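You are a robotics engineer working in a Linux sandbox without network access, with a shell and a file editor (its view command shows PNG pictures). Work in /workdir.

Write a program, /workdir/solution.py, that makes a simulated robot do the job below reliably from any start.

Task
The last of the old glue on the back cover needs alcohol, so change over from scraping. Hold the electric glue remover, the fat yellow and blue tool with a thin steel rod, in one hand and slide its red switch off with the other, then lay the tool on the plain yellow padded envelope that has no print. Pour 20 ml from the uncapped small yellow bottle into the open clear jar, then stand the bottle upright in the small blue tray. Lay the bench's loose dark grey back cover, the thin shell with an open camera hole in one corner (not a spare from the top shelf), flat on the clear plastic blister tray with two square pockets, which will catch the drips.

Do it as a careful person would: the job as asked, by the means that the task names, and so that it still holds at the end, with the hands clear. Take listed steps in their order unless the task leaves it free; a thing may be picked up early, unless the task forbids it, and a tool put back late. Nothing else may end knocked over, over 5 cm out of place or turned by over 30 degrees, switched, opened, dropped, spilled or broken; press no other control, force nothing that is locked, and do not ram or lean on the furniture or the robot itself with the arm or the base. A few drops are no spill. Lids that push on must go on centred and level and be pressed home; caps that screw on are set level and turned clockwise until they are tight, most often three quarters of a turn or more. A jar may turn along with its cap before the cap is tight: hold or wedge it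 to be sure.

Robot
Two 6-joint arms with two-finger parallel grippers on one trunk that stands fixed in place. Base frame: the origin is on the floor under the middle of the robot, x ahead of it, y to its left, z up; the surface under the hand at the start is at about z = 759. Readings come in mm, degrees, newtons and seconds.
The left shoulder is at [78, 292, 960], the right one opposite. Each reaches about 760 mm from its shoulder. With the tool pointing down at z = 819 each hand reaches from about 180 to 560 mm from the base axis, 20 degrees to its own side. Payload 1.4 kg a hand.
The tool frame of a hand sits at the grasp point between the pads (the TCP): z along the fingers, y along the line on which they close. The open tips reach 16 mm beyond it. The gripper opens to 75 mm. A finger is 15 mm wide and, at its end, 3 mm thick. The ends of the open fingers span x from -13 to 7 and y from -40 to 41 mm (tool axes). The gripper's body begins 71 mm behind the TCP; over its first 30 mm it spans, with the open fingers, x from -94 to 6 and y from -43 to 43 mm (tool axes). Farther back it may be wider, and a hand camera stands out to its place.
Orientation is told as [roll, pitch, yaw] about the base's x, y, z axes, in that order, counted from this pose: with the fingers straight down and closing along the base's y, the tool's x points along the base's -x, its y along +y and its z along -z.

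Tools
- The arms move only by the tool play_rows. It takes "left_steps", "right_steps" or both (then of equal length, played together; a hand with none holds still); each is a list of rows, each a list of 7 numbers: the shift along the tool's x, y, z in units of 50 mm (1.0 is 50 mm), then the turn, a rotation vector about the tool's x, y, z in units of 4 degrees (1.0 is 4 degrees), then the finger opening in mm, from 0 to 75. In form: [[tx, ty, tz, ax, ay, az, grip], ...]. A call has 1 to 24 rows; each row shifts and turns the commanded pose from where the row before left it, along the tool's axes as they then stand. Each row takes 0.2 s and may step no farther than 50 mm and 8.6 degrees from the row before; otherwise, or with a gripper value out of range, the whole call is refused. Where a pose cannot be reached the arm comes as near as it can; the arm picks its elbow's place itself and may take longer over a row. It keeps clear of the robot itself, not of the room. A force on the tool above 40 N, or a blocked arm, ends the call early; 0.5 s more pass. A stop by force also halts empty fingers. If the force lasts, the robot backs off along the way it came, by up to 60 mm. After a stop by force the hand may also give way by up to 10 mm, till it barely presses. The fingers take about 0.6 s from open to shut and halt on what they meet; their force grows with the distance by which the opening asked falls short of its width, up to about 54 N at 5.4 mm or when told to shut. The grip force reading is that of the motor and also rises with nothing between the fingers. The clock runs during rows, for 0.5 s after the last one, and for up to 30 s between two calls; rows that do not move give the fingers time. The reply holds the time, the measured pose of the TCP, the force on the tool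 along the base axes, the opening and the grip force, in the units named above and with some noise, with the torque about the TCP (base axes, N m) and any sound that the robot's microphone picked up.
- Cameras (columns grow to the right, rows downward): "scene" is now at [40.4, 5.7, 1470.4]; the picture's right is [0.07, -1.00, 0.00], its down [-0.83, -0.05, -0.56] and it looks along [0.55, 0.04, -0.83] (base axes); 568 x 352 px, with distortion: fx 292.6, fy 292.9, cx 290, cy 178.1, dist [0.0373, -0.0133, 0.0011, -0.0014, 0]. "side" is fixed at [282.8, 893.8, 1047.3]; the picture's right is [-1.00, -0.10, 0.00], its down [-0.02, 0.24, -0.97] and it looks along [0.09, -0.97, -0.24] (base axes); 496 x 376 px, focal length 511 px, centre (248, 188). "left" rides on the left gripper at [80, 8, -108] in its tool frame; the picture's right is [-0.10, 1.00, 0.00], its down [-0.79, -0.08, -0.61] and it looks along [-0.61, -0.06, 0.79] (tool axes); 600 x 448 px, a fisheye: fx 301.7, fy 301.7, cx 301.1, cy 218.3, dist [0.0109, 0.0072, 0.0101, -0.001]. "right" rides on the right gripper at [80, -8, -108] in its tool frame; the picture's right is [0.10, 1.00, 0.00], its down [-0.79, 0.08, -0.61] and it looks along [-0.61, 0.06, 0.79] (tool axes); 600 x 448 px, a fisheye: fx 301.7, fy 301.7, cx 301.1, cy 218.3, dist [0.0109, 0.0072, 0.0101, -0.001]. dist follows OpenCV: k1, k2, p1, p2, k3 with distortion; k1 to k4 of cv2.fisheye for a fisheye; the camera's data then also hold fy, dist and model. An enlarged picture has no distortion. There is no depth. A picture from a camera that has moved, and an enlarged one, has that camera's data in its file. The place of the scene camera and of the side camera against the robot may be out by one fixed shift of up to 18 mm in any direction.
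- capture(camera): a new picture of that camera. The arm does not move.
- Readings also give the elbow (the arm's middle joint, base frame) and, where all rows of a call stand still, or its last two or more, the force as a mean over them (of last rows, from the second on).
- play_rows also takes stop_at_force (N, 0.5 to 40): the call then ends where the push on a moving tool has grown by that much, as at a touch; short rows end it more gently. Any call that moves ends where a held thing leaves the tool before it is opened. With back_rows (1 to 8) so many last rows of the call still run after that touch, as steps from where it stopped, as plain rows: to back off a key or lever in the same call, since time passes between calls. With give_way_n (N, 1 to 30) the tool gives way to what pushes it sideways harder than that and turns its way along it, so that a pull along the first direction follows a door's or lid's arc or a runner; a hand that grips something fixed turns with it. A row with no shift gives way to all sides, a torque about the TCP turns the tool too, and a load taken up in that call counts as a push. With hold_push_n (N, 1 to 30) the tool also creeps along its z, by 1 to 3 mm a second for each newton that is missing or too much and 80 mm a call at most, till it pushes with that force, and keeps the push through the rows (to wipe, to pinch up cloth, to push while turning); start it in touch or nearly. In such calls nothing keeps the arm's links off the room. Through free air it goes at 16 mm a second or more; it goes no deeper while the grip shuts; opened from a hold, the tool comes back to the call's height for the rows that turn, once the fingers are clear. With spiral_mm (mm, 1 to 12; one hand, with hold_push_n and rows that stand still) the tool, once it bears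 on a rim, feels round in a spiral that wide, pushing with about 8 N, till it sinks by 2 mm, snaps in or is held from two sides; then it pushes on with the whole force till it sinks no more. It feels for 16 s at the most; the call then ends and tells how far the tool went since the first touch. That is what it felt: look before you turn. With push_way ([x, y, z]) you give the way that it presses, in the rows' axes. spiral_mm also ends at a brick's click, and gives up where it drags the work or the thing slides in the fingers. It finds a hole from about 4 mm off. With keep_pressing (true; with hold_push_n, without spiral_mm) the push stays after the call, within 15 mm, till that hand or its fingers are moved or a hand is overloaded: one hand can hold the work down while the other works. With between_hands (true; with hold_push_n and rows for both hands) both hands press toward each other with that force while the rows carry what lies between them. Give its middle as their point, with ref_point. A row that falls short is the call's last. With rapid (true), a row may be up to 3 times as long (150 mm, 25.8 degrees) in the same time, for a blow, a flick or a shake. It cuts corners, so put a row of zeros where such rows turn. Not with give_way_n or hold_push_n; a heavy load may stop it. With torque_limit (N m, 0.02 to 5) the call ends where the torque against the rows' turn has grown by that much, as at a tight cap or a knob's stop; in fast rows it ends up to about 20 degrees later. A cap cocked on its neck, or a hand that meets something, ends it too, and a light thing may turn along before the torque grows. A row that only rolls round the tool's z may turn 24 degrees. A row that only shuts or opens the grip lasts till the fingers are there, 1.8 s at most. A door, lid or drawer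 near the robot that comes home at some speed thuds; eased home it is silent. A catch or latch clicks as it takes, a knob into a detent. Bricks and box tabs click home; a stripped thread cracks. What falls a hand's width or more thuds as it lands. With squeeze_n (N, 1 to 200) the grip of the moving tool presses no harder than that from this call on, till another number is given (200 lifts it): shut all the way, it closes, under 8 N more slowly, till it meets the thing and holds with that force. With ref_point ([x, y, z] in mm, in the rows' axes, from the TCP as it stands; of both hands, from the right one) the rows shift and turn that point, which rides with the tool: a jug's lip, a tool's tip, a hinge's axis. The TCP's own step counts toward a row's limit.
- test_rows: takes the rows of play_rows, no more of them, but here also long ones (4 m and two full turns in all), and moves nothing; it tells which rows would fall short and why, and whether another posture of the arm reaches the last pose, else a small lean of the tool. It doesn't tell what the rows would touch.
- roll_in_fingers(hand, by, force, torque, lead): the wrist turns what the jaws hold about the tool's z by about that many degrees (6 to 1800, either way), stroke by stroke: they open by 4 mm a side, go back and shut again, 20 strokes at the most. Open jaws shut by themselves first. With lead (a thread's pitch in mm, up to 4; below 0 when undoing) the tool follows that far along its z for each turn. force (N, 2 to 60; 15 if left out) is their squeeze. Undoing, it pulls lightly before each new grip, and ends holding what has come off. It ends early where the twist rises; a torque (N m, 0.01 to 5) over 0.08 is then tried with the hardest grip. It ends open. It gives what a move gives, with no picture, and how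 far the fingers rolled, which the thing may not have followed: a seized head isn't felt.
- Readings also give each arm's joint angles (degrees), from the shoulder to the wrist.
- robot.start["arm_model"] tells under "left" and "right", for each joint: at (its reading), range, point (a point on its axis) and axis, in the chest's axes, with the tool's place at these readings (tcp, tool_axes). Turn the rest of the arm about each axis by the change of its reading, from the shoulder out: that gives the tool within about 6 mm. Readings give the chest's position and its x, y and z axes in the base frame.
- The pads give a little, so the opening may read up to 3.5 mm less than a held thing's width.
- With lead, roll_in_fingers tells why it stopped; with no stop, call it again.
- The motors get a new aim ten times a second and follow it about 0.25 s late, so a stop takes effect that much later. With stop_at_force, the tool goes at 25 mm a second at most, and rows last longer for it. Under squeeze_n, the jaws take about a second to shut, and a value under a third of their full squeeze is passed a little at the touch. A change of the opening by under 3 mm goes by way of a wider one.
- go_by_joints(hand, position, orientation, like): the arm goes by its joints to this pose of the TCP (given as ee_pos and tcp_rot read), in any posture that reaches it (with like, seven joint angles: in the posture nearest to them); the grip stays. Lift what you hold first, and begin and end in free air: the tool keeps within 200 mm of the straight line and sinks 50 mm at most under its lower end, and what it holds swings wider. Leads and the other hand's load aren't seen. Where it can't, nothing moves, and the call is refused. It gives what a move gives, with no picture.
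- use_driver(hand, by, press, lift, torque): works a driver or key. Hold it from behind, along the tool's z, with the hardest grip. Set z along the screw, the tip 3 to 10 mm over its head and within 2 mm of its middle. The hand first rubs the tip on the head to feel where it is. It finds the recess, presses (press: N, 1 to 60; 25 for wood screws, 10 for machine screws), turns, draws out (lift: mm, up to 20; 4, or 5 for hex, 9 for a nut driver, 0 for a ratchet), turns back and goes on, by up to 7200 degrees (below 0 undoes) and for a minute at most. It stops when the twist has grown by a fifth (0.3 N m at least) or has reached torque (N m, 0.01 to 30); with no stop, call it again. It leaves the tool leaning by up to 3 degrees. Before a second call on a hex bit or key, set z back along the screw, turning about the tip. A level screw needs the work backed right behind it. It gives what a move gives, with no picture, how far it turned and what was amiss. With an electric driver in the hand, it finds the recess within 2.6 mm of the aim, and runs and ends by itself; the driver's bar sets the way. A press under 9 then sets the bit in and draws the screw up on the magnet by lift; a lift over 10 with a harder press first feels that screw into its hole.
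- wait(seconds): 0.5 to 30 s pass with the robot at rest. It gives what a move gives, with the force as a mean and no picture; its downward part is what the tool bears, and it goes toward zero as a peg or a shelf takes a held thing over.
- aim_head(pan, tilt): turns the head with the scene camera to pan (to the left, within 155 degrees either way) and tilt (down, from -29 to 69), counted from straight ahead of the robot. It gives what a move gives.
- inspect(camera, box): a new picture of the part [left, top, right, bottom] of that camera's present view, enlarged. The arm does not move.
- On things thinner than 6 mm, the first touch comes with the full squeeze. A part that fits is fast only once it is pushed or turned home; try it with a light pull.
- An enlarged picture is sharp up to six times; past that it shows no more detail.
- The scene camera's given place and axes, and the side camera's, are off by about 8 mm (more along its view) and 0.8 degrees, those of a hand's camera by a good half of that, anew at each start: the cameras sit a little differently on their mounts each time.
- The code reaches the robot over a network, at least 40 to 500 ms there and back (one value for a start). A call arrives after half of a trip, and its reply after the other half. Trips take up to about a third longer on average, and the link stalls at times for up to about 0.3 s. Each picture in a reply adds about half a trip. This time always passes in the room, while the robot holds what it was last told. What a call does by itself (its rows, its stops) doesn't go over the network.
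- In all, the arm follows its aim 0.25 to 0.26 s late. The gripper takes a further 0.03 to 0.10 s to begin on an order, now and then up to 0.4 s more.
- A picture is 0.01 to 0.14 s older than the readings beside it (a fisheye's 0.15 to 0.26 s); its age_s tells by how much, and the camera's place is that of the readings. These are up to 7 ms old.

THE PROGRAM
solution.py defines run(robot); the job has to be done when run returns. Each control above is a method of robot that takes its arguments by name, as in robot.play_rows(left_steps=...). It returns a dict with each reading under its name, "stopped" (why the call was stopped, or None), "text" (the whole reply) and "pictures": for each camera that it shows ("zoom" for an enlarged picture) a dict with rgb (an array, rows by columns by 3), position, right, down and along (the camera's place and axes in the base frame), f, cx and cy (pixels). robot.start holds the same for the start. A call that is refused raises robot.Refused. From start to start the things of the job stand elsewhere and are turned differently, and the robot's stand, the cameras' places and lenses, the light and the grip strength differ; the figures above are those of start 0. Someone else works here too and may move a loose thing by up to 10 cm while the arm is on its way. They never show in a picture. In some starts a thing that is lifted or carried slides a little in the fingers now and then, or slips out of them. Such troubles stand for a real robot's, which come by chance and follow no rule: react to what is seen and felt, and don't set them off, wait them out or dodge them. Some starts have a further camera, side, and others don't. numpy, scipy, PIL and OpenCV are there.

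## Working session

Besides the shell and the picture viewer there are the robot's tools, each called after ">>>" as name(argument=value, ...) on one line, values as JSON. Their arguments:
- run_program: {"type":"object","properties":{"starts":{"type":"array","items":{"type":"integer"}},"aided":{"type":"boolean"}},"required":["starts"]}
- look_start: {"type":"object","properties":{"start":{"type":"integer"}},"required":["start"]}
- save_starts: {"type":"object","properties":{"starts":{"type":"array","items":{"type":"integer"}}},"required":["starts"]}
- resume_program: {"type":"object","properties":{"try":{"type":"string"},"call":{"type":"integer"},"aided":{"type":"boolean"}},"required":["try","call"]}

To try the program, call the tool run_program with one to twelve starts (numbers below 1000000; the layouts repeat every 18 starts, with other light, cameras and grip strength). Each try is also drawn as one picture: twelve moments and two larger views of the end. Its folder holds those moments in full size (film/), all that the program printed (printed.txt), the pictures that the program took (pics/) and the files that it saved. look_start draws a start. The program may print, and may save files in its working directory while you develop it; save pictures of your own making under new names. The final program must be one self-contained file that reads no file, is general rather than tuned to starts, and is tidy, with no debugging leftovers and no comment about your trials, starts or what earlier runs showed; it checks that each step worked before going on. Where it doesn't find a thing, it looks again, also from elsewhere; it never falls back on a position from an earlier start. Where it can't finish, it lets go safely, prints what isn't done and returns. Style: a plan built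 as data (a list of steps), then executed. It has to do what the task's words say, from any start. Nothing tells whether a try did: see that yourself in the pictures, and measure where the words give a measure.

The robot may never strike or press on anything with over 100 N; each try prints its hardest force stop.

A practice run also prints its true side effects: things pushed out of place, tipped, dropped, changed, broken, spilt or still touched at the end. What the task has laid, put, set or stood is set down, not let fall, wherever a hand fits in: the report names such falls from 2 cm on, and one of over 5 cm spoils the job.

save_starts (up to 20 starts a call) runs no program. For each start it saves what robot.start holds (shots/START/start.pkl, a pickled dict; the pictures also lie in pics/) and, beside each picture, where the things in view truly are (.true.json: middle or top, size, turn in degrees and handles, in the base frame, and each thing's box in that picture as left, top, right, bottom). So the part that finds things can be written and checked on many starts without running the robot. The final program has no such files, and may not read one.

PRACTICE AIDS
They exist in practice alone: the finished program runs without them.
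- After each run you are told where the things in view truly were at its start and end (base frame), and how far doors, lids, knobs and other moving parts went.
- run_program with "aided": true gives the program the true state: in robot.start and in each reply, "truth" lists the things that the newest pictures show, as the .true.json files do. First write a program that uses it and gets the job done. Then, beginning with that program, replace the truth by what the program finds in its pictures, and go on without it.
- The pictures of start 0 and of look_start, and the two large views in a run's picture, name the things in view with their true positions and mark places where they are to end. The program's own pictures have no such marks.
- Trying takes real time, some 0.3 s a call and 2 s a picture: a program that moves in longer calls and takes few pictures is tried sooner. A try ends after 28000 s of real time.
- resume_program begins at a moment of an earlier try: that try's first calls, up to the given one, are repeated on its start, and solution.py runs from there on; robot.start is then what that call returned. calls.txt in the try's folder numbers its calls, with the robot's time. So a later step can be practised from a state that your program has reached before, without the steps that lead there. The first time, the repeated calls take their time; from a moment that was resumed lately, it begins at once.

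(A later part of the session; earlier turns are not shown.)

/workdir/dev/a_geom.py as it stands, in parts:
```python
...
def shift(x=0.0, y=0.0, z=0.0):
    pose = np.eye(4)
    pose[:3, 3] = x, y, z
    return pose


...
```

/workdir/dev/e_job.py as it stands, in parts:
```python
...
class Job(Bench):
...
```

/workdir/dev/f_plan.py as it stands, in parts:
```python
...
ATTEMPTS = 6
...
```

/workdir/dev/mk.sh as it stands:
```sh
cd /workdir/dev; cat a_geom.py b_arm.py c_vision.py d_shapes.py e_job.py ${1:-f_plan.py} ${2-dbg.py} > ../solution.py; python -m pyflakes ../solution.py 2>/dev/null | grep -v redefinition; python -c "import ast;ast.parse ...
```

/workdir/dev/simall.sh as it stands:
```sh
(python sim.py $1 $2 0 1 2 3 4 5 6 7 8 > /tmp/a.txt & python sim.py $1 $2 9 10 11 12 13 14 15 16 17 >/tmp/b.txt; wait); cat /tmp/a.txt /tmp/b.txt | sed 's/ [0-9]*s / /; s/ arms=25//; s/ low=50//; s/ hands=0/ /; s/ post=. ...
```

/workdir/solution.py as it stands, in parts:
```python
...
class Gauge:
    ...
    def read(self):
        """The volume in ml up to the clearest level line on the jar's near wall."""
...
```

```bash
cd /workdir/dev; cat > x_high.py <<'E'

# test only: take the bottle too high once
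_ap=Job.approach;_cg=Job.check_grip;_S={'n':0}
def approach(j,name,target):
    a,g,e=_ap(j,name,target)
    if not _S.get('g'):_S['g']=g;g=g._replace(pose=shift(z=33)@g.pose)
    return a,g,e
def check_grip(j,*a):
    _S['n']+=1
    if _S['n']==2:j.grip=_S['g']
    _cg(j,*a)
Job.approach=approach;Job.check_grip=check_grip
PLAN=[PLAN[0],PLAN[4],PLAN[-1]];ATTEMPTS=2
E
cat f_plan.py x_high.py > x_main.py; sh mk.sh x_main.py dbg.py
```

```text
(no output)
```

>>> run_program(starts=[111,105,99])

```text
start 111: the program ran to its end; ended at 153 s after 101 calls; force stops 0; side effects: none; picture: runs/038_start111/film.png
truly, at the start (base frame, mm): electric glue remover middle [583.0, 179.0, 772.0], turned -38.0 degrees; glue remover switch middle [582.0, 179.0, 787.0], slid to 6.0 (shut 0.0, open 6.0); wide padded envelope middle [347.0, 313.0, 761.0], turned 78.0 degrees; yellow needle bottle middle [428.0, -133.0, 806.0], turned 128.0 degrees; alcohol jar middle [360.0, 147.0, 791.0], turned 82.0 degrees; screw tray middle [389.0, 3.0, 765.0], turned -169.0 degrees; phone back cover middle [303.0, -103.0, 760.0], turned 72.0 degrees; two-pocket blister tray middle [478.0, -288.0, 761.0], turned -91.0 degrees; charging cable middle [586.0, -347.0, 763.0]; replacement screen middle [658.0, -207.0, 761.0], turned -29.0 degrees; clamping rubber band middle [695.0, -295.0, 766.0]; rubber-banded phone middle [695.0, -295.0, 766.0], turned -24.0 degrees; charging plug middle [596.0, -49.0, 767.0], turned -9.0 degrees; charging board middle [652.0, -95.0, 761.0], turned -94.0 degrees; glue tube cap middle [730.0, -430.0, 773.0], turned -90.0 degrees; needle cap middle [500.0, 450.0, 783.0], turned -90.0 degrees
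truly, at the end (base frame, mm): electric glue remover middle [583.0, 179.0, 772.0], turned -38.0 degrees; wide padded envelope middle [347.0, 313.0, 761.0], turned 78.0 degrees; yellow needle bottle middle [392.0, 5.0, 809.0], turned -78.0 degrees; alcohol jar middle [360.0, 147.0, 791.0], turned 82.0 degrees; screw tray middle [389.0, 3.0, 765.0], turned -169.0 degrees; phone back cover middle [303.0, -103.0, 760.0], turned 72.0 degrees; two-pocket blister tray middle [478.0, -288.0, 761.0], turned -91.0 degrees; needle cap middle [500.0, 450.0, 783.0], turned -90.0 degrees; jar lid middle [500.0, 550.0, 765.0], turned -90.0 degrees; charging cable middle [586.0, -347.0, 763.0]
truly, parts that move: glue remover switch slides from 0 (shut) to 6 (open) mm: 6 at the start, 6 to 6 on the way, 6 at the end; glue remover rod turns from 0 (shut) to 360 (open) degrees: 496786 at the start, 496786 to 834486 on the way, 834486 at the end; screwdriver swivel turns from 0 (shut) to 360 (open) degrees: 0 at the start, 0 to 0 on the way, 0 at the end
45 take the bottle has slid in the fingers

start 105: the program ran to its end; ended at 155 s after 92 calls; force stops 0; side effects: none; picture: runs/038_start105/film.png
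truly, at the start (base frame, mm): electric glue remover middle [583.0, 179.0, 772.0], turned -38.0 degrees; wide padded envelope middle [402.0, 332.0, 761.0], turned 80.0 degrees; yellow needle bottle middle [412.0, -51.0, 806.0], turned 84.0 degrees; alcohol jar middle [381.0, 30.0, 791.0], turned -22.0 degrees; screw tray middle [333.0, -65.0, 765.0], turned 10.0 degrees; phone back cover middle [323.0, -265.0, 760.0], turned -31.0 degrees; two-pocket blister tray middle [470.0, -180.0, 761.0], turned -161.0 degrees; charging cable middle [586.0, -352.0, 763.0]; replacement screen middle [658.0, -207.0, 761.0], turned -29.0 degrees; clamping rubber band middle [695.0, -295.0, 766.0]; rubber-banded phone middle [695.0, -295.0, 766.0], turned -24.0 degrees; charging plug middle [596.0, -49.0, 767.0], turned -9.0 degrees; charging board middle [652.0, -95.0, 761.0], turned -94.0 degrees; glue tube cap middle [730.0, -430.0, 773.0], turned -90.0 degrees; glue tube middle [740.0, -167.0, 772.0], turned -66.0 degrees; SIM tray middle [691.0, -66.0, 763.0], turned -103.0 degrees
truly, at the end (base frame, mm): electric glue remover middle [583.0, 179.0, 772.0], turned -38.0 degrees; wide padded envelope middle [402.0, 332.0, 761.0], turned 80.0 degrees; yellow needle bottle middle [330.0, -65.0, 809.0], turned 101.0 degrees; alcohol jar middle [381.0, 30.0, 791.0], turned -22.0 degrees; screw tray middle [333.0, -65.0, 765.0], turned 10.0 degrees; phone back cover middle [323.0, -265.0, 760.0], turned -31.0 degrees; two-pocket blister tray middle [470.0, -180.0, 761.0], turned -161.0 degrees; needle cap middle [500.0, 450.0, 783.0], turned -90.0 degrees; jar lid middle [500.0, 550.0, 765.0], turned -90.0 degrees; charging cable middle [586.0, -352.0, 763.0]
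truly, parts that move: glue remover switch slides from 0 (shut) to 6 (open) mm: 6 at the start, 6 to 6 on the way, 6 at the end; glue remover rod turns from 0 (shut) to 360 (open) degrees: 305964 at the start, 305964 to 850069 on the way, 850069 at the end; screwdriver swivel turns from 0 (shut) to 360 (open) degrees: 0 at the start, 0 to 0 on the way, 0 at the end
48 take the bottle has slid in the fingers

start 99: the program ran to its end; ended at 153 s after 106 calls; force stops 0; side effects: none; picture: runs/038_start99/film.png
truly, at the start (base frame, mm): electric glue remover middle [683.0, 79.0, 772.0], turned -38.0 degrees; wide padded envelope middle [460.0, 213.0, 761.0], turned -100.0 degrees; yellow needle bottle middle [502.0, -18.0, 806.0], turned 50.0 degrees; alcohol jar middle [445.0, 62.0, 791.0], turned 2.0 degrees; screw tray middle [408.0, -36.0, 765.0], turned -106.0 degrees; phone back cover middle [414.0, -352.0, 760.0], turned -43.0 degrees; two-pocket blister tray middle [579.0, -328.0, 761.0], turned -6.0 degrees; charging cable middle [686.0, -451.0, 764.0]; charging plug middle [696.0, -149.0, 767.0], turned -9.0 degrees; replacement screen middle [758.0, -307.0, 761.0], turned -29.0 degrees; charging board middle [752.0, -195.0, 761.0], turned -94.0 degrees; opened phone middle [711.0, -52.0, 766.0], turned -9.0 degrees; red silicone mat top [788.0, -75.0, 762.0], turned -90.0 degrees; jar lid middle [600.0, 450.0, 765.0], turned -90.0 degrees; clamping rubber band middle [795.0, -395.0, 766.0]; rubber-banded phone middle [795.0, -395.0, 766.0], turned -24.0 degrees
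truly, at the end (base frame, mm): electric glue remover middle [683.0, 79.0, 772.0], turned -38.0 degrees; wide padded envelope middle [460.0, 213.0, 761.0], turned -100.0 degrees; yellow needle bottle middle [411.0, -35.0, 809.0], turned 47.0 degrees; alcohol jar middle [445.0, 62.0, 791.0], turned 2.0 degrees; screw tray middle [408.0, -36.0, 765.0], turned -106.0 degrees; phone back cover middle [414.0, -352.0, 760.0], turned -43.0 degrees; two-pocket blister tray middle [579.0, -328.0, 761.0], turned -6.0 degrees; jar lid middle [600.0, 450.0, 765.0], turned -90.0 degrees; needle cap middle [600.0, 350.0, 783.0], turned -90.0 degrees
truly, parts that move: glue remover switch slides from 0 (shut) to 6 (open) mm: 6 at the start, 6 to 6 on the way, 6 at the end; glue remover rod turns from 0 (shut) to 360 (open) degrees: 273396 at the start, 273396 to 829094 on the way, 829094 at the end; screwdriver swivel turns from 0 (shut) to 360 (open) degrees: 0 at the start, 0 to 0 on the way, 0 at the end
50 take the bottle has slid in the fingers
```

```bash
cd /workdir/dev; for s in 111 105 99; do echo "== $s"; grep -E "grip \[|lowered|left the tool|mv . grip" ../runs/038_start$s/log.txt | sed -E 's/ +/ /g; s/mv . grip.* w /w /; s/ t [0-9.]+$//; s/ z \[.*//' | cut -c1-60 | tr '\n' '|'; echo; done; awk '$1>=26 && $1<=44' ../runs/038_start111/log.txt | grep -E "mv" | sed -E 's/ +/ /g; s/\] \[[^]]*\] F/] F/' | cut -c1-100
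```

```text
== 111
26 w 34.7 15.6|28 grip [-1. -0. 83.9]|30 grip [-1.1 -0.1 84.4]|40 lowered 11.1|41 w 42.8 0.1|42 w 75.0 0.2|65 w 34.9 11.8|67 grip [ 0.8 0.4 50.4]|69 grip [ 0.7 0.4 50.5]|76 grip [ 0.8 0.4 50.6]|79 grip [ 0.8 0.4 50.5]|92 lowered -1.0|94 w 42.8 0.0|95 w 74.8 0.0|
== 105
28 w 33.9 15.0|30 grip [ 0.4 -0.2 83.3]|32 grip [ 0.4 -0.1 83.4]|43 lowered 8.6|44 w 41.9 0.2|45 w 75.0 0.1|61 w 33.8 15.5|63 grip [-1.4 -0.4 48.7]|65 grip [-1.3 -0.4 48.5]|70 grip [-1.3 -0.4 48.5]|73 grip [-1.3 -0.4 48.4]|84 lowered 0.9|86 w 41.9 0.0|87 w 74.6 0.0|
== 99
30 w 35.1 11.9|32 grip [-0.7 -0.1 82. ]|34 grip [-0.7 -0.2 82.3]|45 lowered 8.4|46 w 43.1 0.1|47 w 75.0 0.1|72 w 35.5 11.6|74 grip [-1.4 0.3 55.1]|76 grip [-1.8 0.4 51.8]|81 grip [-1.8 0.4 52.2]|84 grip [-1.8 0.4 51.9]|97 lowered -0.3|99 w 43.0 0.1|100 w 74.8 0.1|
26 mv r grip 3 at [ 428.3 -132.4 840.6] lag [ 0.8 -0.1 2.2] F [-2.0, -1.2, 0.7] w 34.7 15.6 t 56.2
27 mv r take 5 at [ 424.1 -132.7 854.8] lag [-3.4 -0.4 -8.6] F [-1.7, -0.9, -3.5] w 34.7 15.0 t 57.8
29 mv r take 4 at [ 426.1 -133.5 906.2] lag [-1.4 -1.2 -7.2] F [-1.4, -0.1, -3.1] w 34.7 15.0 t 59.5
31 mv r travel 1 at [ 428. -134.2 898.6] lag [ 0.7 -2. 5.2] F [-0.5, 0.2, 0.4] w 34.7 15.1 t 60.7
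32 mv r lower 2 at [ 427.8 -133. 886.4] lag [ 1. -1.9 3. ] F [-9.5, -0.2, 0.8] w 34.7 15.5 t 61.9
33 mv r lower 2 at [ 429. -131.9 878.8] lag [ 2.5 -1.3 5.4] F [-0.4, 0.1, 1.5] w 34.7 15.5 t 63.0
34 mv r lower 2 at [ 426.1 -131.5 866.2] lag [ 0.6 -0.7 2.8] F [-7.8, 0.4, 0.7] w 34.7 15.3 t 64.0
35 mv r lower 2 at [ 427.9 -131.9 856.1] lag [ 1.7 -0.7 2.7] F [-0.2, 0.8, 0.7] w 34.7 15.0 t 65.0
36 mv r lower 2 at [ 427.8 -131.9 847.2] lag [ 2. -0.4 3.8] F [-1.4, 1.0, 1.2] w 34.7 15.8 t 66.0
37 mv r lower 2 at [ 427.1 -131.7 840.4] lag [ 1.6 -0. 4.5] F [-0.8, -1.4, 1.3] w 34.7 15.6 t 67.0
38 mv r lower 1 at [ 427.3 -131.6 840. ] lag [1.7 0.4 8.9] F [-1.8, 0.0, 3.0] w 34.7 15.6 t 67.9
39 mv r lower 1 at [ 427.1 -130.9 839.5] lag [ 1.5 1.5 13. ] F [-1.7, -0.7, 3.2] w 34.7 15.5 t 68.7
40 mv r lower 1 at [ 427.4 -129.9 839.5] lag [ 1.7 3.3 17.4] F [-5.7, -0.6, 4.4] w 34.7 15.2 t 69.5
41 mv r grip 3 at [ 428.3 -129.4 840.4] lag [ 2.6 3.8 18.3] F [1.3, -0.2, 0.1] w 42.8 0.1 t 71.3
42 mv r grip 3 at [ 426.9 -129.7 840.6] lag [ 1.2 3.5 18.5] F [-3.0, 0.4, -0.4] w 75.0 0.2 t 72.8
43 mv r let_go 4 at [ 421.8 -132.8 844.4] lag [-3.9 0.4 -7.7] F [1.8, -0.5, -2.6] w 75.0 0.0 t 74.2
44 mv r let_go 3 at [ 423.2 -132.8 900.3] lag [-2.5 0.4 -6.8] F [0.2, 0.1, -1.6] w 75.0 0.0 t 75.4
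```

```bash
cd /workdir/dev; python - <<'E'
s=open('a_geom.py').read()
if not s.startswith('"""'):
    open('a_geom.py','w').write('''"""Change over from scraping to alcohol: switch the glue remover off and lay it away, pour, and lay the cover out.

Things are found by fitting their outlines and colours to the pictures, first with the scene camera and then with the
camera of the hand that goes for them. PLAN, at the end of the file, lists the steps.
"""
'''+s)
E
sh simall.sh 0 0 2>&1 | grep -v "^Done" | cut -c1-70 | head -20; sh mk.sh f_plan.py ""; cd ..; wc -l solution.py; awk 'length>120' solution.py; python -m pyflakes solution.py; grep -nE "open\(|pickle|truth|imwrite|print\(|TODO|test|trial|start [0-9]" solution.py | cut -c1-130; cp solution.py dev/final_v23.py
```

```text
0 slack=9 room=17 body=30 seen=78 (llr) bl=0(100 72 30 36 )
1 slack=13 room=17 body=22 seen=19(look:jar) (llr) bl=0(90 47 17 37 )
2 slack=8 room=17 body=19 seen=69 (llr) bl=0(93 47 19 41 )
3 slack=7 room=17 body=17 seen=67 (lrr) bl=0(100 47 24 30 )
4 slack=8 room=17 body=36 seen=69 (llr) bl=0(93 49 19 40 )
5 slack=8 room=17 body=5(take:None:lower) seen=66 (llr) bl=0(100 65 23
6 slack=9 room=17 body=9 seen=69 (llr) bl=0(100 43 19 41 )
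7 slack=9 room=10(take:None:settle>jar) body=16 seen=69 (llr) bl=0(93 
8 slack=8 room=18 body=25 seen=0(look:jar) (llr) bl=0(100 72 27 36 )
9 slack=8 room=17 body=23 seen=69 (llr) bl=0(96 60 13 41 )
10 slack=9 room=17 body=21 seen=69 (llr) bl=0(92 47 19 41 )
11 slack=11 room=18 body=9 seen=59 (lrr) bl=0(93 54 11 29 )
12 slack=6 room=17 body=33 seen=69 (llr) bl=0(93 47 19 41 )
13 slack=9 room=17 body=34 seen=38(look:jar) (llr) bl=0(99 60 10 29 )
14 slack=9 room=6(take:None:settle>jar) body=51 seen=0(look:jar) (llr)
15 slack=10 room=15(take:bottle:grip>tray) body=19 seen=69 (lrr) bl=0(
16 slack=9 room=17 body=19 seen=6(look:jar) (llr) bl=0(100 47 11 41 )
17 slack=6 room=17 body=19 seen=0(look:jar) (llr) bl=0(100 71 27 35 )
1339 solution.py
1284:        print(f"{'Done' if abs(left) < 4 else 'Not done exactly'}: {amount - left:.1f} of {amount} ml poured")
1339:            print(f"Not done: {step.text} ({reason})")
python3.13: No module named pyflakes
```

>>> run_program(starts=[114,115,116,117,118,119,120,121,122,123,124,125])

```text
start 114: the program ran to its end; ended at 445 s after 317 calls; force stops 0; side effects: none; picture: runs/039_start114/film.png
truly, at the start (base frame, mm): electric glue remover middle [533.0, 229.0, 772.0], turned -38.0 degrees; glue remover switch middle [532.0, 229.0, 787.0], slid to 6.0 (shut 0.0, open 6.0); wide padded envelope middle [271.0, 395.0, 761.0], turned 140.0 degrees; yellow needle bottle middle [411.0, 56.0, 806.0], turned -106.0 degrees; alcohol jar middle [381.0, 168.0, 791.0], turned -165.0 degrees; screw tray middle [276.0, 153.0, 765.0], turned 55.0 degrees; phone back cover middle [264.0, -231.0, 760.0], turned -29.0 degrees; two-pocket blister tray middle [405.0, -169.0, 763.0], turned 166.0 degrees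; charging cable middle [535.0, -299.0, 764.0]; clamping rubber band middle [645.0, -245.0, 766.0]; rubber-banded phone middle [645.0, -245.0, 766.0], turned -24.0 degrees; replacement screen middle [608.0, -157.0, 761.0], turned -29.0 degrees; glue tube cap middle [680.0, -380.0, 773.0], turned -90.0 degrees; charging board middle [602.0, -45.0, 761.0], turned -94.0 degrees; needle cap middle [450.0, 500.0, 783.0], turned -90.0 degrees; charging plug middle [546.0, 1.0, 767.0], turned -9.0 degrees
truly, at the end (base frame, mm): electric glue remover middle [270.0, 390.0, 774.0], turned 65.0 degrees; wide padded envelope middle [272.0, 395.0, 760.0], turned 140.0 degrees; yellow needle bottle middle [276.0, 153.0, 809.0], turned -79.0 degrees; alcohol jar middle [381.0, 168.0, 791.0], turned -165.0 degrees; screw tray middle [276.0, 153.0, 765.0], turned 55.0 degrees; phone back cover middle [406.0, -175.0, 764.0], turned -15.0 degrees; two-pocket blister tray middle [407.0, -172.0, 761.0], turned 166.0 degrees; glue remover rod middle [303.0, 460.0, 775.0], turned to 624076.3 degrees (shut 0.0, open 360.0); needle cap middle [450.0, 500.0, 783.0], turned -90.0 degrees; jar lid middle [450.0, 600.0, 765.0], turned -90.0 degrees; charging cable middle [535.0, -301.0, 762.0]; microfibre cloth middle [598.0, -655.0, 761.0]
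truly, parts that move: glue remover switch slides from 0 (shut) to 6 (open) mm: 6 at the start, -0 to 6 on the way, 0 at the end; screwdriver swivel turns from 0 (shut) to 360 (open) degrees: 0 at the start, 0 to 0 on the way, 0 at the end; glue remover rod turns from 0 (shut) to 360 (open) degrees: 283641 at the start, 283641 to 624076 on the way, 624076 at the end; charging port slides from 0 (shut) to 0 (open) mm: 0 at the start, 0 to 0 on the way, 0 at the end
Done: 20.8 of 20 ml poured

start 115: the program ran to its end; ended at 386 s after 307 calls; force stops 0; side effects: none; picture: runs/039_start115/film.png
truly, at the start (base frame, mm): electric glue remover middle [633.0, 229.0, 772.0], turned -38.0 degrees; wide padded envelope middle [422.0, 407.0, 761.0], turned -51.0 degrees; yellow needle bottle middle [352.0, 24.0, 806.0], turned -68.0 degrees; alcohol jar middle [516.0, 210.0, 791.0], turned -64.0 degrees; screw tray middle [362.0, 143.0, 765.0], turned 140.0 degrees; phone back cover middle [350.0, -132.0, 760.0], turned -75.0 degrees; two-pocket blister tray middle [503.0, -211.0, 761.0], turned -8.0 degrees; charging cable middle [635.0, -301.0, 762.0]; replacement screen middle [708.0, -157.0, 761.0], turned -29.0 degrees; clamping rubber band middle [745.0, -245.0, 766.0]; rubber-banded phone middle [745.0, -245.0, 766.0], turned -24.0 degrees; glue tube cap middle [780.0, -380.0, 773.0], turned -90.0 degrees; charging plug middle [646.0, 1.0, 767.0], turned -9.0 degrees; charging board middle [702.0, -45.0, 761.0], turned -94.0 degrees; glue tube middle [790.0, -117.0, 772.0], turned -66.0 degrees
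truly, at the end (base frame, mm): electric glue remover middle [423.0, 405.0, 774.0], turned 39.0 degrees; wide padded envelope middle [422.0, 407.0, 760.0], turned -51.0 degrees; yellow needle bottle middle [364.0, 144.0, 809.0], turned 142.0 degrees; alcohol jar middle [516.0, 210.0, 791.0], turned -64.0 degrees; screw tray middle [362.0, 143.0, 765.0], turned 140.0 degrees; phone back cover middle [506.0, -212.0, 764.0], turned 170.0 degrees; two-pocket blister tray middle [507.0, -211.0, 761.0], turned -8.0 degrees; glue remover rod middle [483.0, 454.0, 775.0], turned to 567687.0 degrees (shut 0.0, open 360.0); needle cap middle [550.0, 500.0, 783.0], turned -90.0 degrees; jar lid middle [550.0, 600.0, 765.0], turned -90.0 degrees
truly, parts that move: glue remover switch slides from 0 (shut) to 6 (open) mm: 6 at the start, 0 to 6 on the way, 0 at the end; screwdriver swivel turns from 0 (shut) to 360 (open) degrees: 0 at the start, 0 to 0 on the way, 0 at the end; glue remover rod turns from 0 (shut) to 360 (open) degrees: 266980 at the start, 266980 to 567687 on the way, 567687 at the end; charging port slides from 0 (shut) to 0 (open) mm: -0 at the start, -0 to -0 on the way, -0 at the end
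Done: 19.1 of 20 ml poured

start 116: the program ran to its end; ended at 472 s after 338 calls; force stops 0; side effects: none; picture: runs/039_start116/film.png
truly, at the start (base frame, mm): electric glue remover middle [583.0, 179.0, 772.0], turned -38.0 degrees; glue remover switch middle [582.0, 179.0, 787.0], slid to 6.0 (shut 0.0, open 6.0); wide padded envelope middle [354.0, 385.0, 761.0], turned -150.0 degrees; yellow needle bottle middle [437.0, 86.0, 806.0], turned -18.0 degrees; alcohol jar middle [369.0, 188.0, 791.0], turned -173.0 degrees; screw tray middle [356.0, 6.0, 765.0], turned -161.0 degrees; phone back cover middle [284.0, -211.0, 760.0], turned 27.0 degrees; two-pocket blister tray middle [445.0, -180.0, 761.0], turned 176.0 degrees; charging cable middle [585.0, -351.0, 762.0]; replacement screen middle [658.0, -207.0, 761.0], turned -29.0 degrees; clamping rubber band middle [695.0, -295.0, 766.0]; rubber-banded phone middle [695.0, -295.0, 766.0], turned -24.0 degrees; charging plug middle [596.0, -49.0, 767.0], turned -9.0 degrees; glue tube cap middle [730.0, -430.0, 773.0], turned -90.0 degrees; glue tube middle [740.0, -167.0, 772.0], turned -66.0 degrees; green screwdriver middle [773.0, -192.0, 766.0], turned 99.0 degrees
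truly, at the end (base frame, mm): electric glue remover middle [353.0, 389.0, 774.0], turned -60.0 degrees; wide padded envelope middle [354.0, 385.0, 760.0], turned -150.0 degrees; yellow needle bottle middle [360.0, 13.0, 809.0], turned -23.0 degrees; alcohol jar middle [369.0, 188.0, 791.0], turned -173.0 degrees; screw tray middle [357.0, 7.0, 765.0], turned -161.0 degrees; phone back cover middle [450.0, -185.0, 764.0], turned 175.0 degrees; two-pocket blister tray middle [452.0, -182.0, 761.0], turned 177.0 degrees; glue remover rod middle [392.0, 322.0, 775.0], turned to 602453.8 degrees (shut 0.0, open 360.0); needle cap middle [500.0, 450.0, 783.0], turned -90.0 degrees; jar lid middle [500.0, 550.0, 765.0], turned -90.0 degrees; charging cable middle [585.0, -351.0, 762.0]
truly, parts that move: glue remover switch slides from 0 (shut) to 6 (open) mm: 6 at the start, -0 to 6 on the way, 0 at the end; screwdriver swivel turns from 0 (shut) to 360 (open) degrees: 0 at the start, 0 to 0 on the way, 0 at the end; glue remover rod turns from 0 (shut) to 360 (open) degrees: 274367 at the start, 274367 to 602454 on the way, 602454 at the end; charging port slides from 0 (shut) to 0 (open) mm: -0 at the start, -0 to -0 on the way, -0 at the end
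Done: 20.1 of 20 ml poured

start 117: the program ran to its end; ended at 560 s after 341 calls; force stops 0; side effects: none; picture: runs/039_start117/film.png
truly, at the start (base frame, mm): electric glue remover middle [683.0, 79.0, 772.0], turned -38.0 degrees; wide padded envelope middle [460.0, 213.0, 761.0], turned -100.0 degrees; yellow needle bottle middle [502.0, -18.0, 806.0], turned 50.0 degrees; alcohol jar middle [445.0, 62.0, 791.0], turned 2.0 degrees; screw tray middle [408.0, -36.0, 765.0], turned -106.0 degrees; phone back cover middle [414.0, -352.0, 760.0], turned -43.0 degrees; two-pocket blister tray middle [579.0, -328.0, 761.0], turned -6.0 degrees; needle cap middle [600.0, 350.0, 783.0], turned -90.0 degrees; jar lid middle [600.0, 450.0, 765.0], turned -90.0 degrees; charging cable middle [686.0, -451.0, 764.0]; charging plug middle [696.0, -149.0, 767.0], turned -9.0 degrees; replacement screen middle [758.0, -307.0, 761.0], turned -29.0 degrees; charging board middle [752.0, -195.0, 761.0], turned -94.0 degrees; opened phone middle [711.0, -52.0, 766.0], turned -9.0 degrees; red silicone mat top [788.0, -75.0, 762.0], turned -90.0 degrees; clamping rubber band middle [795.0, -395.0, 766.0]
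truly, at the end (base frame, mm): electric glue remover middle [456.0, 213.0, 774.0], turned -9.0 degrees; glue remover switch middle [449.0, 214.0, 789.0], slid to 0.0 (shut 0.0, open 6.0); wide padded envelope middle [460.0, 213.0, 760.0], turned -100.0 degrees; yellow needle bottle middle [410.0, -34.0, 809.0], turned 79.0 degrees; alcohol jar middle [445.0, 62.0, 791.0], turned 2.0 degrees; screw tray middle [408.0, -36.0, 765.0], turned -106.0 degrees; phone back cover middle [581.0, -331.0, 766.0], turned 6.0 degrees; two-pocket blister tray middle [584.0, -329.0, 761.0], turned -7.0 degrees; jar lid middle [600.0, 450.0, 765.0], turned -90.0 degrees; needle cap middle [600.0, 350.0, 783.0], turned -90.0 degrees; glue remover rod middle [533.0, 201.0, 775.0], turned to 777424.4 degrees (shut 0.0, open 360.0)
truly, parts that move: glue remover switch slides from 0 (shut) to 6 (open) mm: 6 at the start, -0 to 6 on the way, 0 at the end; screwdriver swivel turns from 0 (shut) to 360 (open) degrees: 0 at the start, 0 to 0 on the way, 0 at the end; glue remover rod turns from 0 (shut) to 360 (open) degrees: 302890 at the start, 302890 to 777424 on the way, 777424 at the end; charging port slides from 0 (shut) to 0 (open) mm: -0 at the start, -0 to -0 on the way, -0 at the end
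Done: 19.7 of 20 ml poured

start 118: the program ran to its end; ended at 420 s after 339 calls; force stops 0; side effects: none; picture: runs/039_start118/film.png
truly, at the start (base frame, mm): electric glue remover middle [633.0, 229.0, 772.0], turned -38.0 degrees; wide padded envelope middle [378.0, 383.0, 761.0], turned 148.0 degrees; yellow needle bottle middle [446.0, 2.0, 806.0], turned 49.0 degrees; alcohol jar middle [502.0, 106.0, 791.0], turned 121.0 degrees; screw tray middle [380.0, 176.0, 765.0], turned 159.0 degrees; phone back cover middle [344.0, -234.0, 760.0], turned 14.0 degrees; two-pocket blister tray middle [486.0, -251.0, 761.0], turned -172.0 degrees; charging cable middle [635.0, -301.0, 762.0]; replacement screen middle [708.0, -157.0, 761.0], turned -29.0 degrees; clamping rubber band middle [745.0, -245.0, 766.0]; rubber-banded phone middle [745.0, -245.0, 766.0], turned -24.0 degrees; glue tube cap middle [780.0, -380.0, 773.0], turned -90.0 degrees; charging plug middle [646.0, 1.0, 767.0], turned -9.0 degrees; glue tube middle [790.0, -117.0, 772.0], turned -66.0 degrees
truly, at the end (base frame, mm): electric glue remover middle [376.0, 382.0, 774.0], turned 58.0 degrees; wide padded envelope middle [378.0, 383.0, 760.0], turned 148.0 degrees; yellow needle bottle middle [382.0, 178.0, 809.0], turned 93.0 degrees; alcohol jar middle [502.0, 106.0, 791.0], turned 121.0 degrees; screw tray middle [380.0, 176.0, 765.0], turned 159.0 degrees; phone back cover middle [484.0, -254.0, 764.0], turned 8.0 degrees; two-pocket blister tray middle [482.0, -252.0, 761.0], turned -171.0 degrees; glue remover rod middle [418.0, 447.0, 775.0], turned to 608879.8 degrees (shut 0.0, open 360.0); needle cap middle [550.0, 500.0, 783.0], turned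 -90.0 degrees; jar lid middle [550.0, 600.0, 765.0], turned -90.0 degrees
truly, parts that move: glue remover switch slides from 0 (shut) to 6 (open) mm: 6 at the start, -0 to 6 on the way, 0 at the end; screwdriver swivel turns from 0 (shut) to 360 (open) degrees: 0 at the start, 0 to 0 on the way, 0 at the end; glue remover rod turns from 0 (shut) to 360 (open) degrees: 265686 at the start, 265686 to 608880 on the way, 608880 at the end; charging port slides from 0 (shut) to 0 (open) mm: -0 at the start, -0 to -0 on the way, -0 at the end
Done: 19.1 of 20 ml poured

start 119: the program ran to its end; ended at 512 s after 313 calls; force stops 0; side effects: none; picture: runs/039_start119/film.png
truly, at the start (base frame, mm): electric glue remover middle [533.0, 179.0, 772.0], turned -38.0 degrees; glue remover switch middle [532.0, 179.0, 787.0], slid to 6.0 (shut 0.0, open 6.0); wide padded envelope middle [317.0, 347.0, 761.0], turned -63.0 degrees; yellow needle bottle middle [362.0, 11.0, 806.0], turned -30.0 degrees; alcohol jar middle [326.0, 113.0, 791.0], turned 67.0 degrees; screw tray middle [263.0, -18.0, 765.0], turned 91.0 degrees; phone back cover middle [230.0, -274.0, 760.0], turned 7.0 degrees; two-pocket blister tray middle [403.0, -266.0, 761.0], turned -8.0 degrees; charging cable middle [535.0, -351.0, 762.0]; replacement screen middle [608.0, -207.0, 761.0], turned -29.0 degrees; clamping rubber band middle [645.0, -295.0, 766.0]; rubber-banded phone middle [645.0, -295.0, 766.0], turned -24.0 degrees; charging board middle [602.0, -95.0, 761.0], turned -94.0 degrees; charging plug middle [546.0, -49.0, 767.0], turned -9.0 degrees; glue tube cap middle [680.0, -430.0, 773.0], turned -90.0 degrees; glue tube middle [690.0, -167.0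, 772.0], turned -66.0 degrees
truly, at the end (base frame, mm): electric glue remover middle [320.0, 345.0, 774.0], turned 42.0 degrees; wide padded envelope middle [319.0, 346.0, 760.0], turned -63.0 degrees; yellow needle bottle middle [261.0, -18.0, 809.0], turned -11.0 degrees; alcohol jar middle [326.0, 113.0, 791.0], turned 67.0 degrees; screw tray middle [263.0, -18.0, 765.0], turned 91.0 degrees; phone back cover middle [403.0, -271.0, 764.0], turned 172.0 degrees; two-pocket blister tray middle [398.0, -267.0, 761.0], turned -8.0 degrees; glue remover rod middle [378.0, 396.0, 775.0], turned to 701451.3 degrees (shut 0.0, open 360.0); needle cap middle [450.0, 450.0, 783.0], turned -90.0 degrees; jar lid middle [450.0, 550.0, 765.0], turned -90.0 degrees; charging cable middle [535.0, -351.0, 762.0]; solder reel middle [622.0, 600.0, 771.0], turned -90.0 degrees
truly, parts that move: glue remover switch slides from 0 (shut) to 6 (open) mm: 6 at the start, -0 to 6 on the way, 0 at the end; screwdriver swivel turns from 0 (shut) to 360 (open) degrees: 0 at the start, 0 to 0 on the way, 0 at the end; glue remover rod turns from 0 (shut) to 360 (open) degrees: 298523 at the start, 298523 to 701451 on the way, 701451 at the end; charging port slides from 0 (shut) to 0 (open) mm: -0 at the start, -0 to -0 on the way, -0 at the end
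Done: 19.8 of 20 ml poured

start 120: the program ran to its end; ended at 804 s after 436 calls; force stops 0; side effects: none; picture: runs/039_start120/film.png
truly, at the start (base frame, mm): electric glue remover middle [633.0, 178.0, 772.0], turned -38.0 degrees; glue remover switch middle [632.0, 179.0, 787.0], slid to 6.0 (shut 0.0, open 6.0); wide padded envelope middle [359.0, 306.0, 761.0], turned 158.0 degrees; yellow needle bottle middle [417.0, -98.0, 806.0], turned -81.0 degrees; alcohol jar middle [462.0, 87.0, 791.0], turned 127.0 degrees; screw tray middle [362.0, 70.0, 765.0], turned 124.0 degrees; phone back cover middle [336.0, -330.0, 760.0], turned 157.0 degrees; two-pocket blister tray middle [511.0, -265.0, 761.0], turned 176.0 degrees
truly, at the end (base frame, mm): electric glue remover middle [359.0, 302.0, 774.0], turned 68.0 degrees; glue remover switch middle [357.0, 296.0, 789.0], slid to 0.0 (shut 0.0, open 6.0); wide padded envelope middle [359.0, 306.0, 760.0], turned 158.0 degrees; yellow needle bottle middle [364.0, 72.0, 809.0], turned -53.0 degrees; alcohol jar middle [462.0, 87.0, 791.0], turned 127.0 degrees; screw tray middle [362.0, 70.0, 765.0], turned 124.0 degrees; phone back cover middle [512.0, -264.0, 764.0], turned 176.0 degrees; two-pocket blister tray middle [511.0, -265.0, 761.0], turned 176.0 degrees; glue remover rod middle [389.0, 374.0, 775.0], turned to 1142604.4 degrees (shut 0.0, open 360.0); needle cap middle [550.0, 450.0, 783.0], turned -90.0 degrees; jar lid middle [550.0, 550.0, 765.0], turned -90.0 degrees; charging cable middle [636.0, -352.0, 762.0]
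truly, parts that move: glue remover switch slides from 0 (shut) to 6 (open) mm: 6 at the start, -0 to 6 on the way, 0 at the end; screwdriver swivel turns from 0 (shut) to 360 (open) degrees: 0 at the start, 0 to 0 on the way, 0 at the end; glue remover rod turns from 0 (shut) to 360 (open) degrees: 305371 at the start, 305371 to 1.1426e+06 on the way, 1.1426e+06 at the end; charging port slides from 0 (shut) to 0 (open) mm: -0 at the start, -0 to -0 on the way, -0 at the end; top pedestal drawer slides from 0 (shut) to 455 (open) mm: 0 at the start, 0 to 0 on the way, 0 at the end
Done: 19.7 of 20 ml poured

start 121: the program ran to its end; ended at 507 s after 327 calls; force stops 0; side effects: none; picture: runs/039_start121/film.png
truly, at the start (base frame, mm): electric glue remover middle [583.0, 229.0, 772.0], turned -38.0 degrees; glue remover switch middle [582.0, 229.0, 787.0], slid to 6.0 (shut 0.0, open 6.0); wide padded envelope middle [318.0, 362.0, 761.0], turned 176.0 degrees; yellow needle bottle middle [400.0, -7.0, 806.0], turned 149.0 degrees; alcohol jar middle [477.0, 115.0, 791.0], turned 137.0 degrees; screw tray middle [271.0, 155.0, 765.0], turned -2.0 degrees; phone back cover middle [298.0, -119.0, 760.0], turned 103.0 degrees; two-pocket blister tray middle [470.0, -223.0, 761.0], turned -159.0 degrees; charging cable middle [587.0, -303.0, 763.0]; replacement screen middle [658.0, -157.0, 761.0], turned -29.0 degrees; clamping rubber band middle [695.0, -245.0, 766.0]; rubber-banded phone middle [695.0, -245.0, 766.0], turned -24.0 degrees; glue tube cap middle [730.0, -380.0, 773.0], turned -90.0 degrees; charging board middle [652.0, -45.0, 761.0], turned -94.0 degrees; charging plug middle [596.0, 1.0, 767.0], turned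 -9.0 degrees; glue tube middle [740.0, -117.0, 772.0], turned -66.0 degrees
truly, at the end (base frame, mm): electric glue remover middle [319.0, 359.0, 774.0], turned 86.0 degrees; glue remover switch middle [318.0, 352.0, 789.0], slid to 0.0 (shut 0.0, open 6.0); wide padded envelope middle [318.0, 362.0, 760.0], turned 176.0 degrees; yellow needle bottle middle [267.0, 153.0, 809.0], turned -24.0 degrees; alcohol jar middle [477.0, 115.0, 791.0], turned 137.0 degrees; screw tray middle [271.0, 155.0, 765.0], turned -2.0 degrees; phone back cover middle [466.0, -219.0, 766.0], turned 21.0 degrees; two-pocket blister tray middle [474.0, -221.0, 761.0], turned -159.0 degrees; glue remover rod middle [324.0, 436.0, 775.0], turned to 628616.4 degrees (shut 0.0, open 360.0); needle cap middle [500.0, 500.0, 783.0], turned -90.0 degrees; jar lid middle [500.0, 600.0, 765.0], turned -90.0 degrees; charging cable middle [587.0, -303.0, 763.0]
truly, parts that move: glue remover switch slides from 0 (shut) to 6 (open) mm: 6 at the start, -0 to 6 on the way, 0 at the end; screwdriver swivel turns from 0 (shut) to 360 (open) degrees: 0 at the start, 0 to 0 on the way, 0 at the end; glue remover rod turns from 0 (shut) to 360 (open) degrees: 275984 at the start, 275984 to 628616 on the way, 628616 at the end; charging port slides from 0 (shut) to 0 (open) mm: -0 at the start, -0 to -0 on the way, -0 at the end
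Done: 21.1 of 20 ml poured

start 122: the program ran to its end; ended at 436 s after 314 calls; force stops 0; side effects: none; picture: runs/039_start122/film.png
truly, at the start (base frame, mm): electric glue remover middle [633.0, 229.0, 772.0], turned -38.0 degrees; wide padded envelope middle [364.0, 382.0, 761.0], turned -28.0 degrees; yellow needle bottle middle [455.0, 105.0, 806.0], turned -163.0 degrees; alcohol jar middle [517.0, 227.0, 791.0], turned 53.0 degrees; screw tray middle [398.0, 26.0, 765.0], turned -15.0 degrees; phone back cover middle [350.0, -196.0, 760.0], turned -17.0 degrees; two-pocket blister tray middle [531.0, -205.0, 762.0], turned 65.0 degrees; charging cable middle [636.0, -300.0, 763.0]; replacement screen middle [708.0, -157.0, 761.0], turned -29.0 degrees; clamping rubber band middle [745.0, -245.0, 766.0]; rubber-banded phone middle [745.0, -245.0, 766.0], turned -24.0 degrees; glue tube cap middle [780.0, -380.0, 773.0], turned -90.0 degrees; charging plug middle [646.0, 1.0, 767.0], turned -9.0 degrees; charging board middle [702.0, -45.0, 761.0], turned -94.0 degrees; glue tube middle [790.0, -117.0, 772.0], turned -66.0 degrees
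truly, at the end (base frame, mm): electric glue remover middle [364.0, 379.0, 774.0], turned 62.0 degrees; wide padded envelope middle [364.0, 382.0, 760.0], turned -28.0 degrees; yellow needle bottle middle [395.0, 25.0, 809.0], turned -3.0 degrees; alcohol jar middle [517.0, 227.0, 791.0], turned 53.0 degrees; screw tray middle [398.0, 26.0, 765.0], turned -15.0 degrees; phone back cover middle [535.0, -200.0, 768.0], turned -118.0 degrees; two-pocket blister tray middle [532.0, -202.0, 762.0], turned 63.0 degrees; glue remover rod middle [400.0, 447.0, 775.0], turned to 642711.0 degrees (shut 0.0, open 360.0); needle cap middle [550.0, 500.0, 783.0], turned -90.0 degrees; jar lid middle [550.0, 600.0, 765.0], turned -90.0 degrees
truly, parts that move: glue remover switch slides from 0 (shut) to 6 (open) mm: 6 at the start, -0 to 6 on the way, 0 at the end; screwdriver swivel turns from 0 (shut) to 360 (open) degrees: 0 at the start, 0 to 0 on the way, 0 at the end; glue remover rod turns from 0 (shut) to 360 (open) degrees: 271132 at the start, 271132 to 642711 on the way, 642711 at the end; charging port slides from 0 (shut) to 0 (open) mm: -0 at the start, -0 to -0 on the way, -0 at the end
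Done: 20.6 of 20 ml poured

start 123: the program ran to its end; ended at 386 s after 305 calls; force stops 0; side effects: none; picture: runs/039_start123/film.png
truly, at the start (base frame, mm): electric glue remover middle [583.0, 179.0, 772.0], turned -38.0 degrees; wide padded envelope middle [402.0, 332.0, 761.0], turned 80.0 degrees; yellow needle bottle middle [412.0, -51.0, 806.0], turned 84.0 degrees; alcohol jar middle [381.0, 30.0, 791.0], turned -22.0 degrees; screw tray middle [333.0, -65.0, 765.0], turned 10.0 degrees; phone back cover middle [323.0, -265.0, 760.0], turned -31.0 degrees; two-pocket blister tray middle [470.0, -180.0, 761.0], turned -161.0 degrees; charging cable middle [586.0, -352.0, 763.0]; replacement screen middle [658.0, -207.0, 761.0], turned -29.0 degrees; clamping rubber band middle [695.0, -295.0, 766.0]; rubber-banded phone middle [695.0, -295.0, 766.0], turned -24.0 degrees; charging plug middle [596.0, -49.0, 767.0], turned -9.0 degrees; charging board middle [652.0, -95.0, 761.0], turned -94.0 degrees; needle cap middle [500.0, 450.0, 783.0], turned -90.0 degrees; jar lid middle [500.0, 550.0, 765.0], turned -90.0 degrees; glue tube cap middle [730.0, -430.0, 773.0], turned -90.0 degrees
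truly, at the end (base frame, mm): electric glue remover middle [404.0, 333.0, 774.0], turned -10.0 degrees; wide padded envelope middle [402.0, 332.0, 760.0], turned 80.0 degrees; yellow needle bottle middle [331.0, -64.0, 809.0], turned 103.0 degrees; alcohol jar middle [381.0, 30.0, 791.0], turned -22.0 degrees; screw tray middle [333.0, -65.0, 765.0], turned 10.0 degrees; phone back cover middle [471.0, -178.0, 766.0], turned -162.0 degrees; two-pocket blister tray middle [476.0, -177.0, 761.0], turned -161.0 degrees; needle cap middle [500.0, 450.0, 783.0], turned -90.0 degrees; jar lid middle [500.0, 550.0, 765.0], turned -90.0 degrees; glue remover rod middle [480.0, 319.0, 775.0], turned to 557021.2 degrees (shut 0.0, open 360.0); charging cable middle [586.0, -352.0, 764.0]
truly, parts that move: glue remover switch slides from 0 (shut) to 6 (open) mm: 6 at the start, 0 to 6 on the way, 0 at the end; screwdriver swivel turns from 0 (shut) to 360 (open) degrees: 0 at the start, 0 to 0 on the way, 0 at the end; glue remover rod turns from 0 (shut) to 360 (open) degrees: 266872 at the start, 266872 to 557021 on the way, 557021 at the end; charging port slides from 0 (shut) to 0 (open) mm: -0 at the start, -0 to -0 on the way, -0 at the end
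Done: 20.1 of 20 ml poured

start 124: the program ran to its end; ended at 446 s after 323 calls; force stops 0; side effects: none; picture: runs/039_start124/film.png
truly, at the start (base frame, mm): electric glue remover middle [583.0, 179.0, 772.0], turned -38.0 degrees; glue remover switch middle [582.0, 179.0, 787.0], slid to 6.0 (shut 0.0, open 6.0); wide padded envelope middle [448.0, 305.0, 761.0], turned 2.0 degrees; yellow needle bottle middle [440.0, -16.0, 806.0], turned 112.0 degrees; alcohol jar middle [408.0, 128.0, 791.0], turned -172.0 degrees; screw tray middle [273.0, -30.0, 765.0], turned -148.0 degrees; phone back cover middle [295.0, -181.0, 760.0], turned -19.0 degrees; two-pocket blister tray middle [435.0, -286.0, 761.0], turned -1.0 degrees; charging cable middle [585.0, -351.0, 762.0]; replacement screen middle [658.0, -207.0, 761.0], turned -29.0 degrees; clamping rubber band middle [695.0, -295.0, 766.0]; rubber-banded phone middle [695.0, -295.0, 766.0], turned -24.0 degrees; charging plug middle [596.0, -49.0, 767.0], turned -9.0 degrees; charging board middle [652.0, -95.0, 761.0], turned -94.0 degrees; glue tube cap middle [730.0, -430.0, 773.0], turned -90.0 degrees; glue tube middle [740.0, -167.0, 772.0], turned -66.0 degrees
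truly, at the end (base frame, mm): electric glue remover middle [449.0, 312.0, 774.0], turned -88.0 degrees; glue remover switch middle [449.0, 319.0, 789.0], slid to 0.0 (shut 0.0, open 6.0); wide padded envelope middle [448.0, 305.0, 760.0], turned 2.0 degrees; yellow needle bottle middle [269.0, -29.0, 809.0], turned -65.0 degrees; alcohol jar middle [408.0, 128.0, 791.0], turned -172.0 degrees; screw tray middle [273.0, -30.0, 765.0], turned -148.0 degrees; phone back cover middle [429.0, -281.0, 764.0], turned 179.0 degrees; two-pocket blister tray middle [429.0, -286.0, 761.0], turned -1.0 degrees; needle cap middle [500.0, 450.0, 783.0], turned -90.0 degrees; jar lid middle [500.0, 550.0, 765.0], turned -90.0 degrees; glue remover rod middle [452.0, 235.0, 775.0], turned to 629023.2 degrees (shut 0.0, open 360.0); charging cable middle [585.0, -351.0, 762.0]
truly, parts that move: glue remover switch slides from 0 (shut) to 6 (open) mm: 6 at the start, -0 to 6 on the way, 0 at the end; screwdriver swivel turns from 0 (shut) to 360 (open) degrees: 0 at the start, 0 to 0 on the way, 0 at the end; glue remover rod turns from 0 (shut) to 360 (open) degrees: 276685 at the start, 276685 to 629023 on the way, 629023 at the end; charging port slides from 0 (shut) to 0 (open) mm: -0 at the start, -0 to -0 on the way, -0 at the end
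Done: 19.9 of 20 ml poured

start 125: the program ran to its end; ended at 462 s after 315 calls; force stops 0; side effects: none; picture: runs/039_start125/film.png
truly, at the start (base frame, mm): electric glue remover middle [583.0, 179.0, 772.0], turned -38.0 degrees; wide padded envelope middle [393.0, 240.0, 761.0], turned 178.0 degrees; yellow needle bottle middle [394.0, -47.0, 806.0], turned 77.0 degrees; alcohol jar middle [410.0, 73.0, 791.0], turned -19.0 degrees; screw tray middle [266.0, -105.0, 765.0], turned -82.0 degrees; phone back cover middle [301.0, -302.0, 760.0], turned 2.0 degrees; two-pocket blister tray middle [453.0, -198.0, 761.0], turned -177.0 degrees; needle cap middle [500.0, 450.0, 783.0], turned -90.0 degrees; charging cable middle [585.0, -351.0, 762.0]; jar lid middle [500.0, 550.0, 765.0], turned -90.0 degrees; screwdriver swivel middle [642.0, 169.0, 768.0], turned to 0.0 degrees (shut 0.0, open 360.0); replacement screen middle [658.0, -207.0, 761.0], turned -29.0 degrees; clamping rubber band middle [695.0, -295.0, 766.0]; rubber-banded phone middle [695.0, -295.0, 766.0], turned -24.0 degrees; glue remover rod middle [644.0, 131.0, 773.0], turned to 39977.1 degrees (shut 0.0, open 360.0); charging plug middle [596.0, -49.0, 767.0], turned -9.0 degrees
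truly, at the end (base frame, mm): electric glue remover middle [390.0, 245.0, 774.0], turned -95.0 degrees; glue remover switch middle [391.0, 252.0, 789.0], slid to 0.0 (shut 0.0, open 6.0); wide padded envelope middle [392.0, 240.0, 760.0], turned 178.0 degrees; yellow needle bottle middle [264.0, -105.0, 809.0], turned -96.0 degrees; alcohol jar middle [410.0, 73.0, 791.0], turned -19.0 degrees; screw tray middle [266.0, -105.0, 765.0], turned -82.0 degrees; phone back cover middle [450.0, -200.0, 764.0], turned 4.0 degrees; two-pocket blister tray middle [448.0, -199.0, 761.0], turned -176.0 degrees; needle cap middle [500.0, 450.0, 783.0], turned -90.0 degrees; jar lid middle [500.0, 550.0, 765.0], turned -90.0 degrees; glue remover rod middle [383.0, 168.0, 775.0], turned to 619190.9 degrees (shut 0.0, open 360.0); charging cable middle [585.0, -351.0, 762.0]
truly, parts that move: screwdriver swivel turns from 0 (shut) to 360 (open) degrees: 0 at the start, 0 to 0 on the way, 0 at the end; glue remover rod turns from 0 (shut) to 360 (open) degrees: 39977.1 at the start, 39977.1 to 619191 on the way, 619191 at the end; glue remover switch slides from 0 (shut) to 6 (open) mm: 6 at the start, 0 to 6 on the way, 0 at the end; charging port slides from 0 (shut) to 0 (open) mm: -0 at the start, -0 to -0 on the way, -0 at the end
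Done: 20.3 of 20 ml poured
```

```bash
cd /workdir; cmp solution.py dev/final_v23.py && cmp solution.py runs/039_start120/solution.py && echo "solution.py is the build that was run"; head -3 runs/039_start120/calls.txt | cut -c1-160; for d in runs/039_*; do echo -n "$(basename $d | cut -c10-): grips $(grep -c 'squeeze_n' $d/calls.txt) stops $(grep -ciE 'left the tool|stopped' $d/calls.txt) pics $(ls $d/pics/*.png 2>/dev/null | wc -l); "; done; echo; grep -nE "squeeze_n|left the tool|stopped" runs/039_start120/calls.txt | cut -c1-170; ls runs/039_start120/pics | grep -c scene; ls runs/039_start120/pics | grep -v json | head -70 | tr '\n' ' '
```

```text
solution.py is the build that was run
1 2.4 s play_rows
2 5.3 s play_rows
3 5.7 s inspect
114: grips 0 stops 0 pics 133; 115: grips 0 stops 0 pics 127; 116: grips 0 stops 0 pics 129; 117: grips 0 stops 0 pics 142; 118: grips 0 stops 0 pics 140; 119: grips 0 stops 0 pics 130; 120: grips 0 stops 0 pics 145; 121: grips 0 stops 0 pics 141; 122: grips 0 stops 0 pics 132; 123: grips 0 stops 0 pics 131; 124: grips 0 stops 0 pics 136; 125: grips 0 stops 0 pics 132; 
4
000_left.png 000_right.png 000_scene.png 000_side.png 004_zoom.png 005_zoom.png 007_scene.png 008_zoom.png 009_zoom.png 010_zoom.png 011_zoom.png 012_zoom.png 013_zoom.png 014_zoom.png 017_zoom.png 022_zoom.png 026_zoom.png 038_zoom.png 044_zoom.png 049_zoom.png 053_zoom.png 065_zoom.png 067_zoom.png 071_zoom.png 079_zoom.png 083_zoom.png 104_zoom.png 106_zoom.png 108_zoom.png 111_zoom.png 116_zoom.png 121_zoom.png 127_zoom.png 129_zoom.png 130_zoom.png 133_zoom.png 134_zoom.png 146_zoom.png 152_zoom.png 153_zoom.png 158_zoom.png 161_zoom.png 164_zoom.png 175_zoom.png 177_zoom.png 181_zoom.png 183_zoom.png 189_zoom.png 190_zoom.png 191_zoom.png 192_zoom.png 193_zoom.png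 196_zoom.png 197_zoom.png 198_zoom.png 201_zoom.png 202_zoom.png 203_zoom.png 208_zoom.png 209_zoom.png 210_zoom.png 214_zoom.png 215_zoom.png 216_zoom.png 218_zoom.png 219_zoom.png 220_zoom.png 222_zoom.png 224_zoom.png 225_zoom.png 
```

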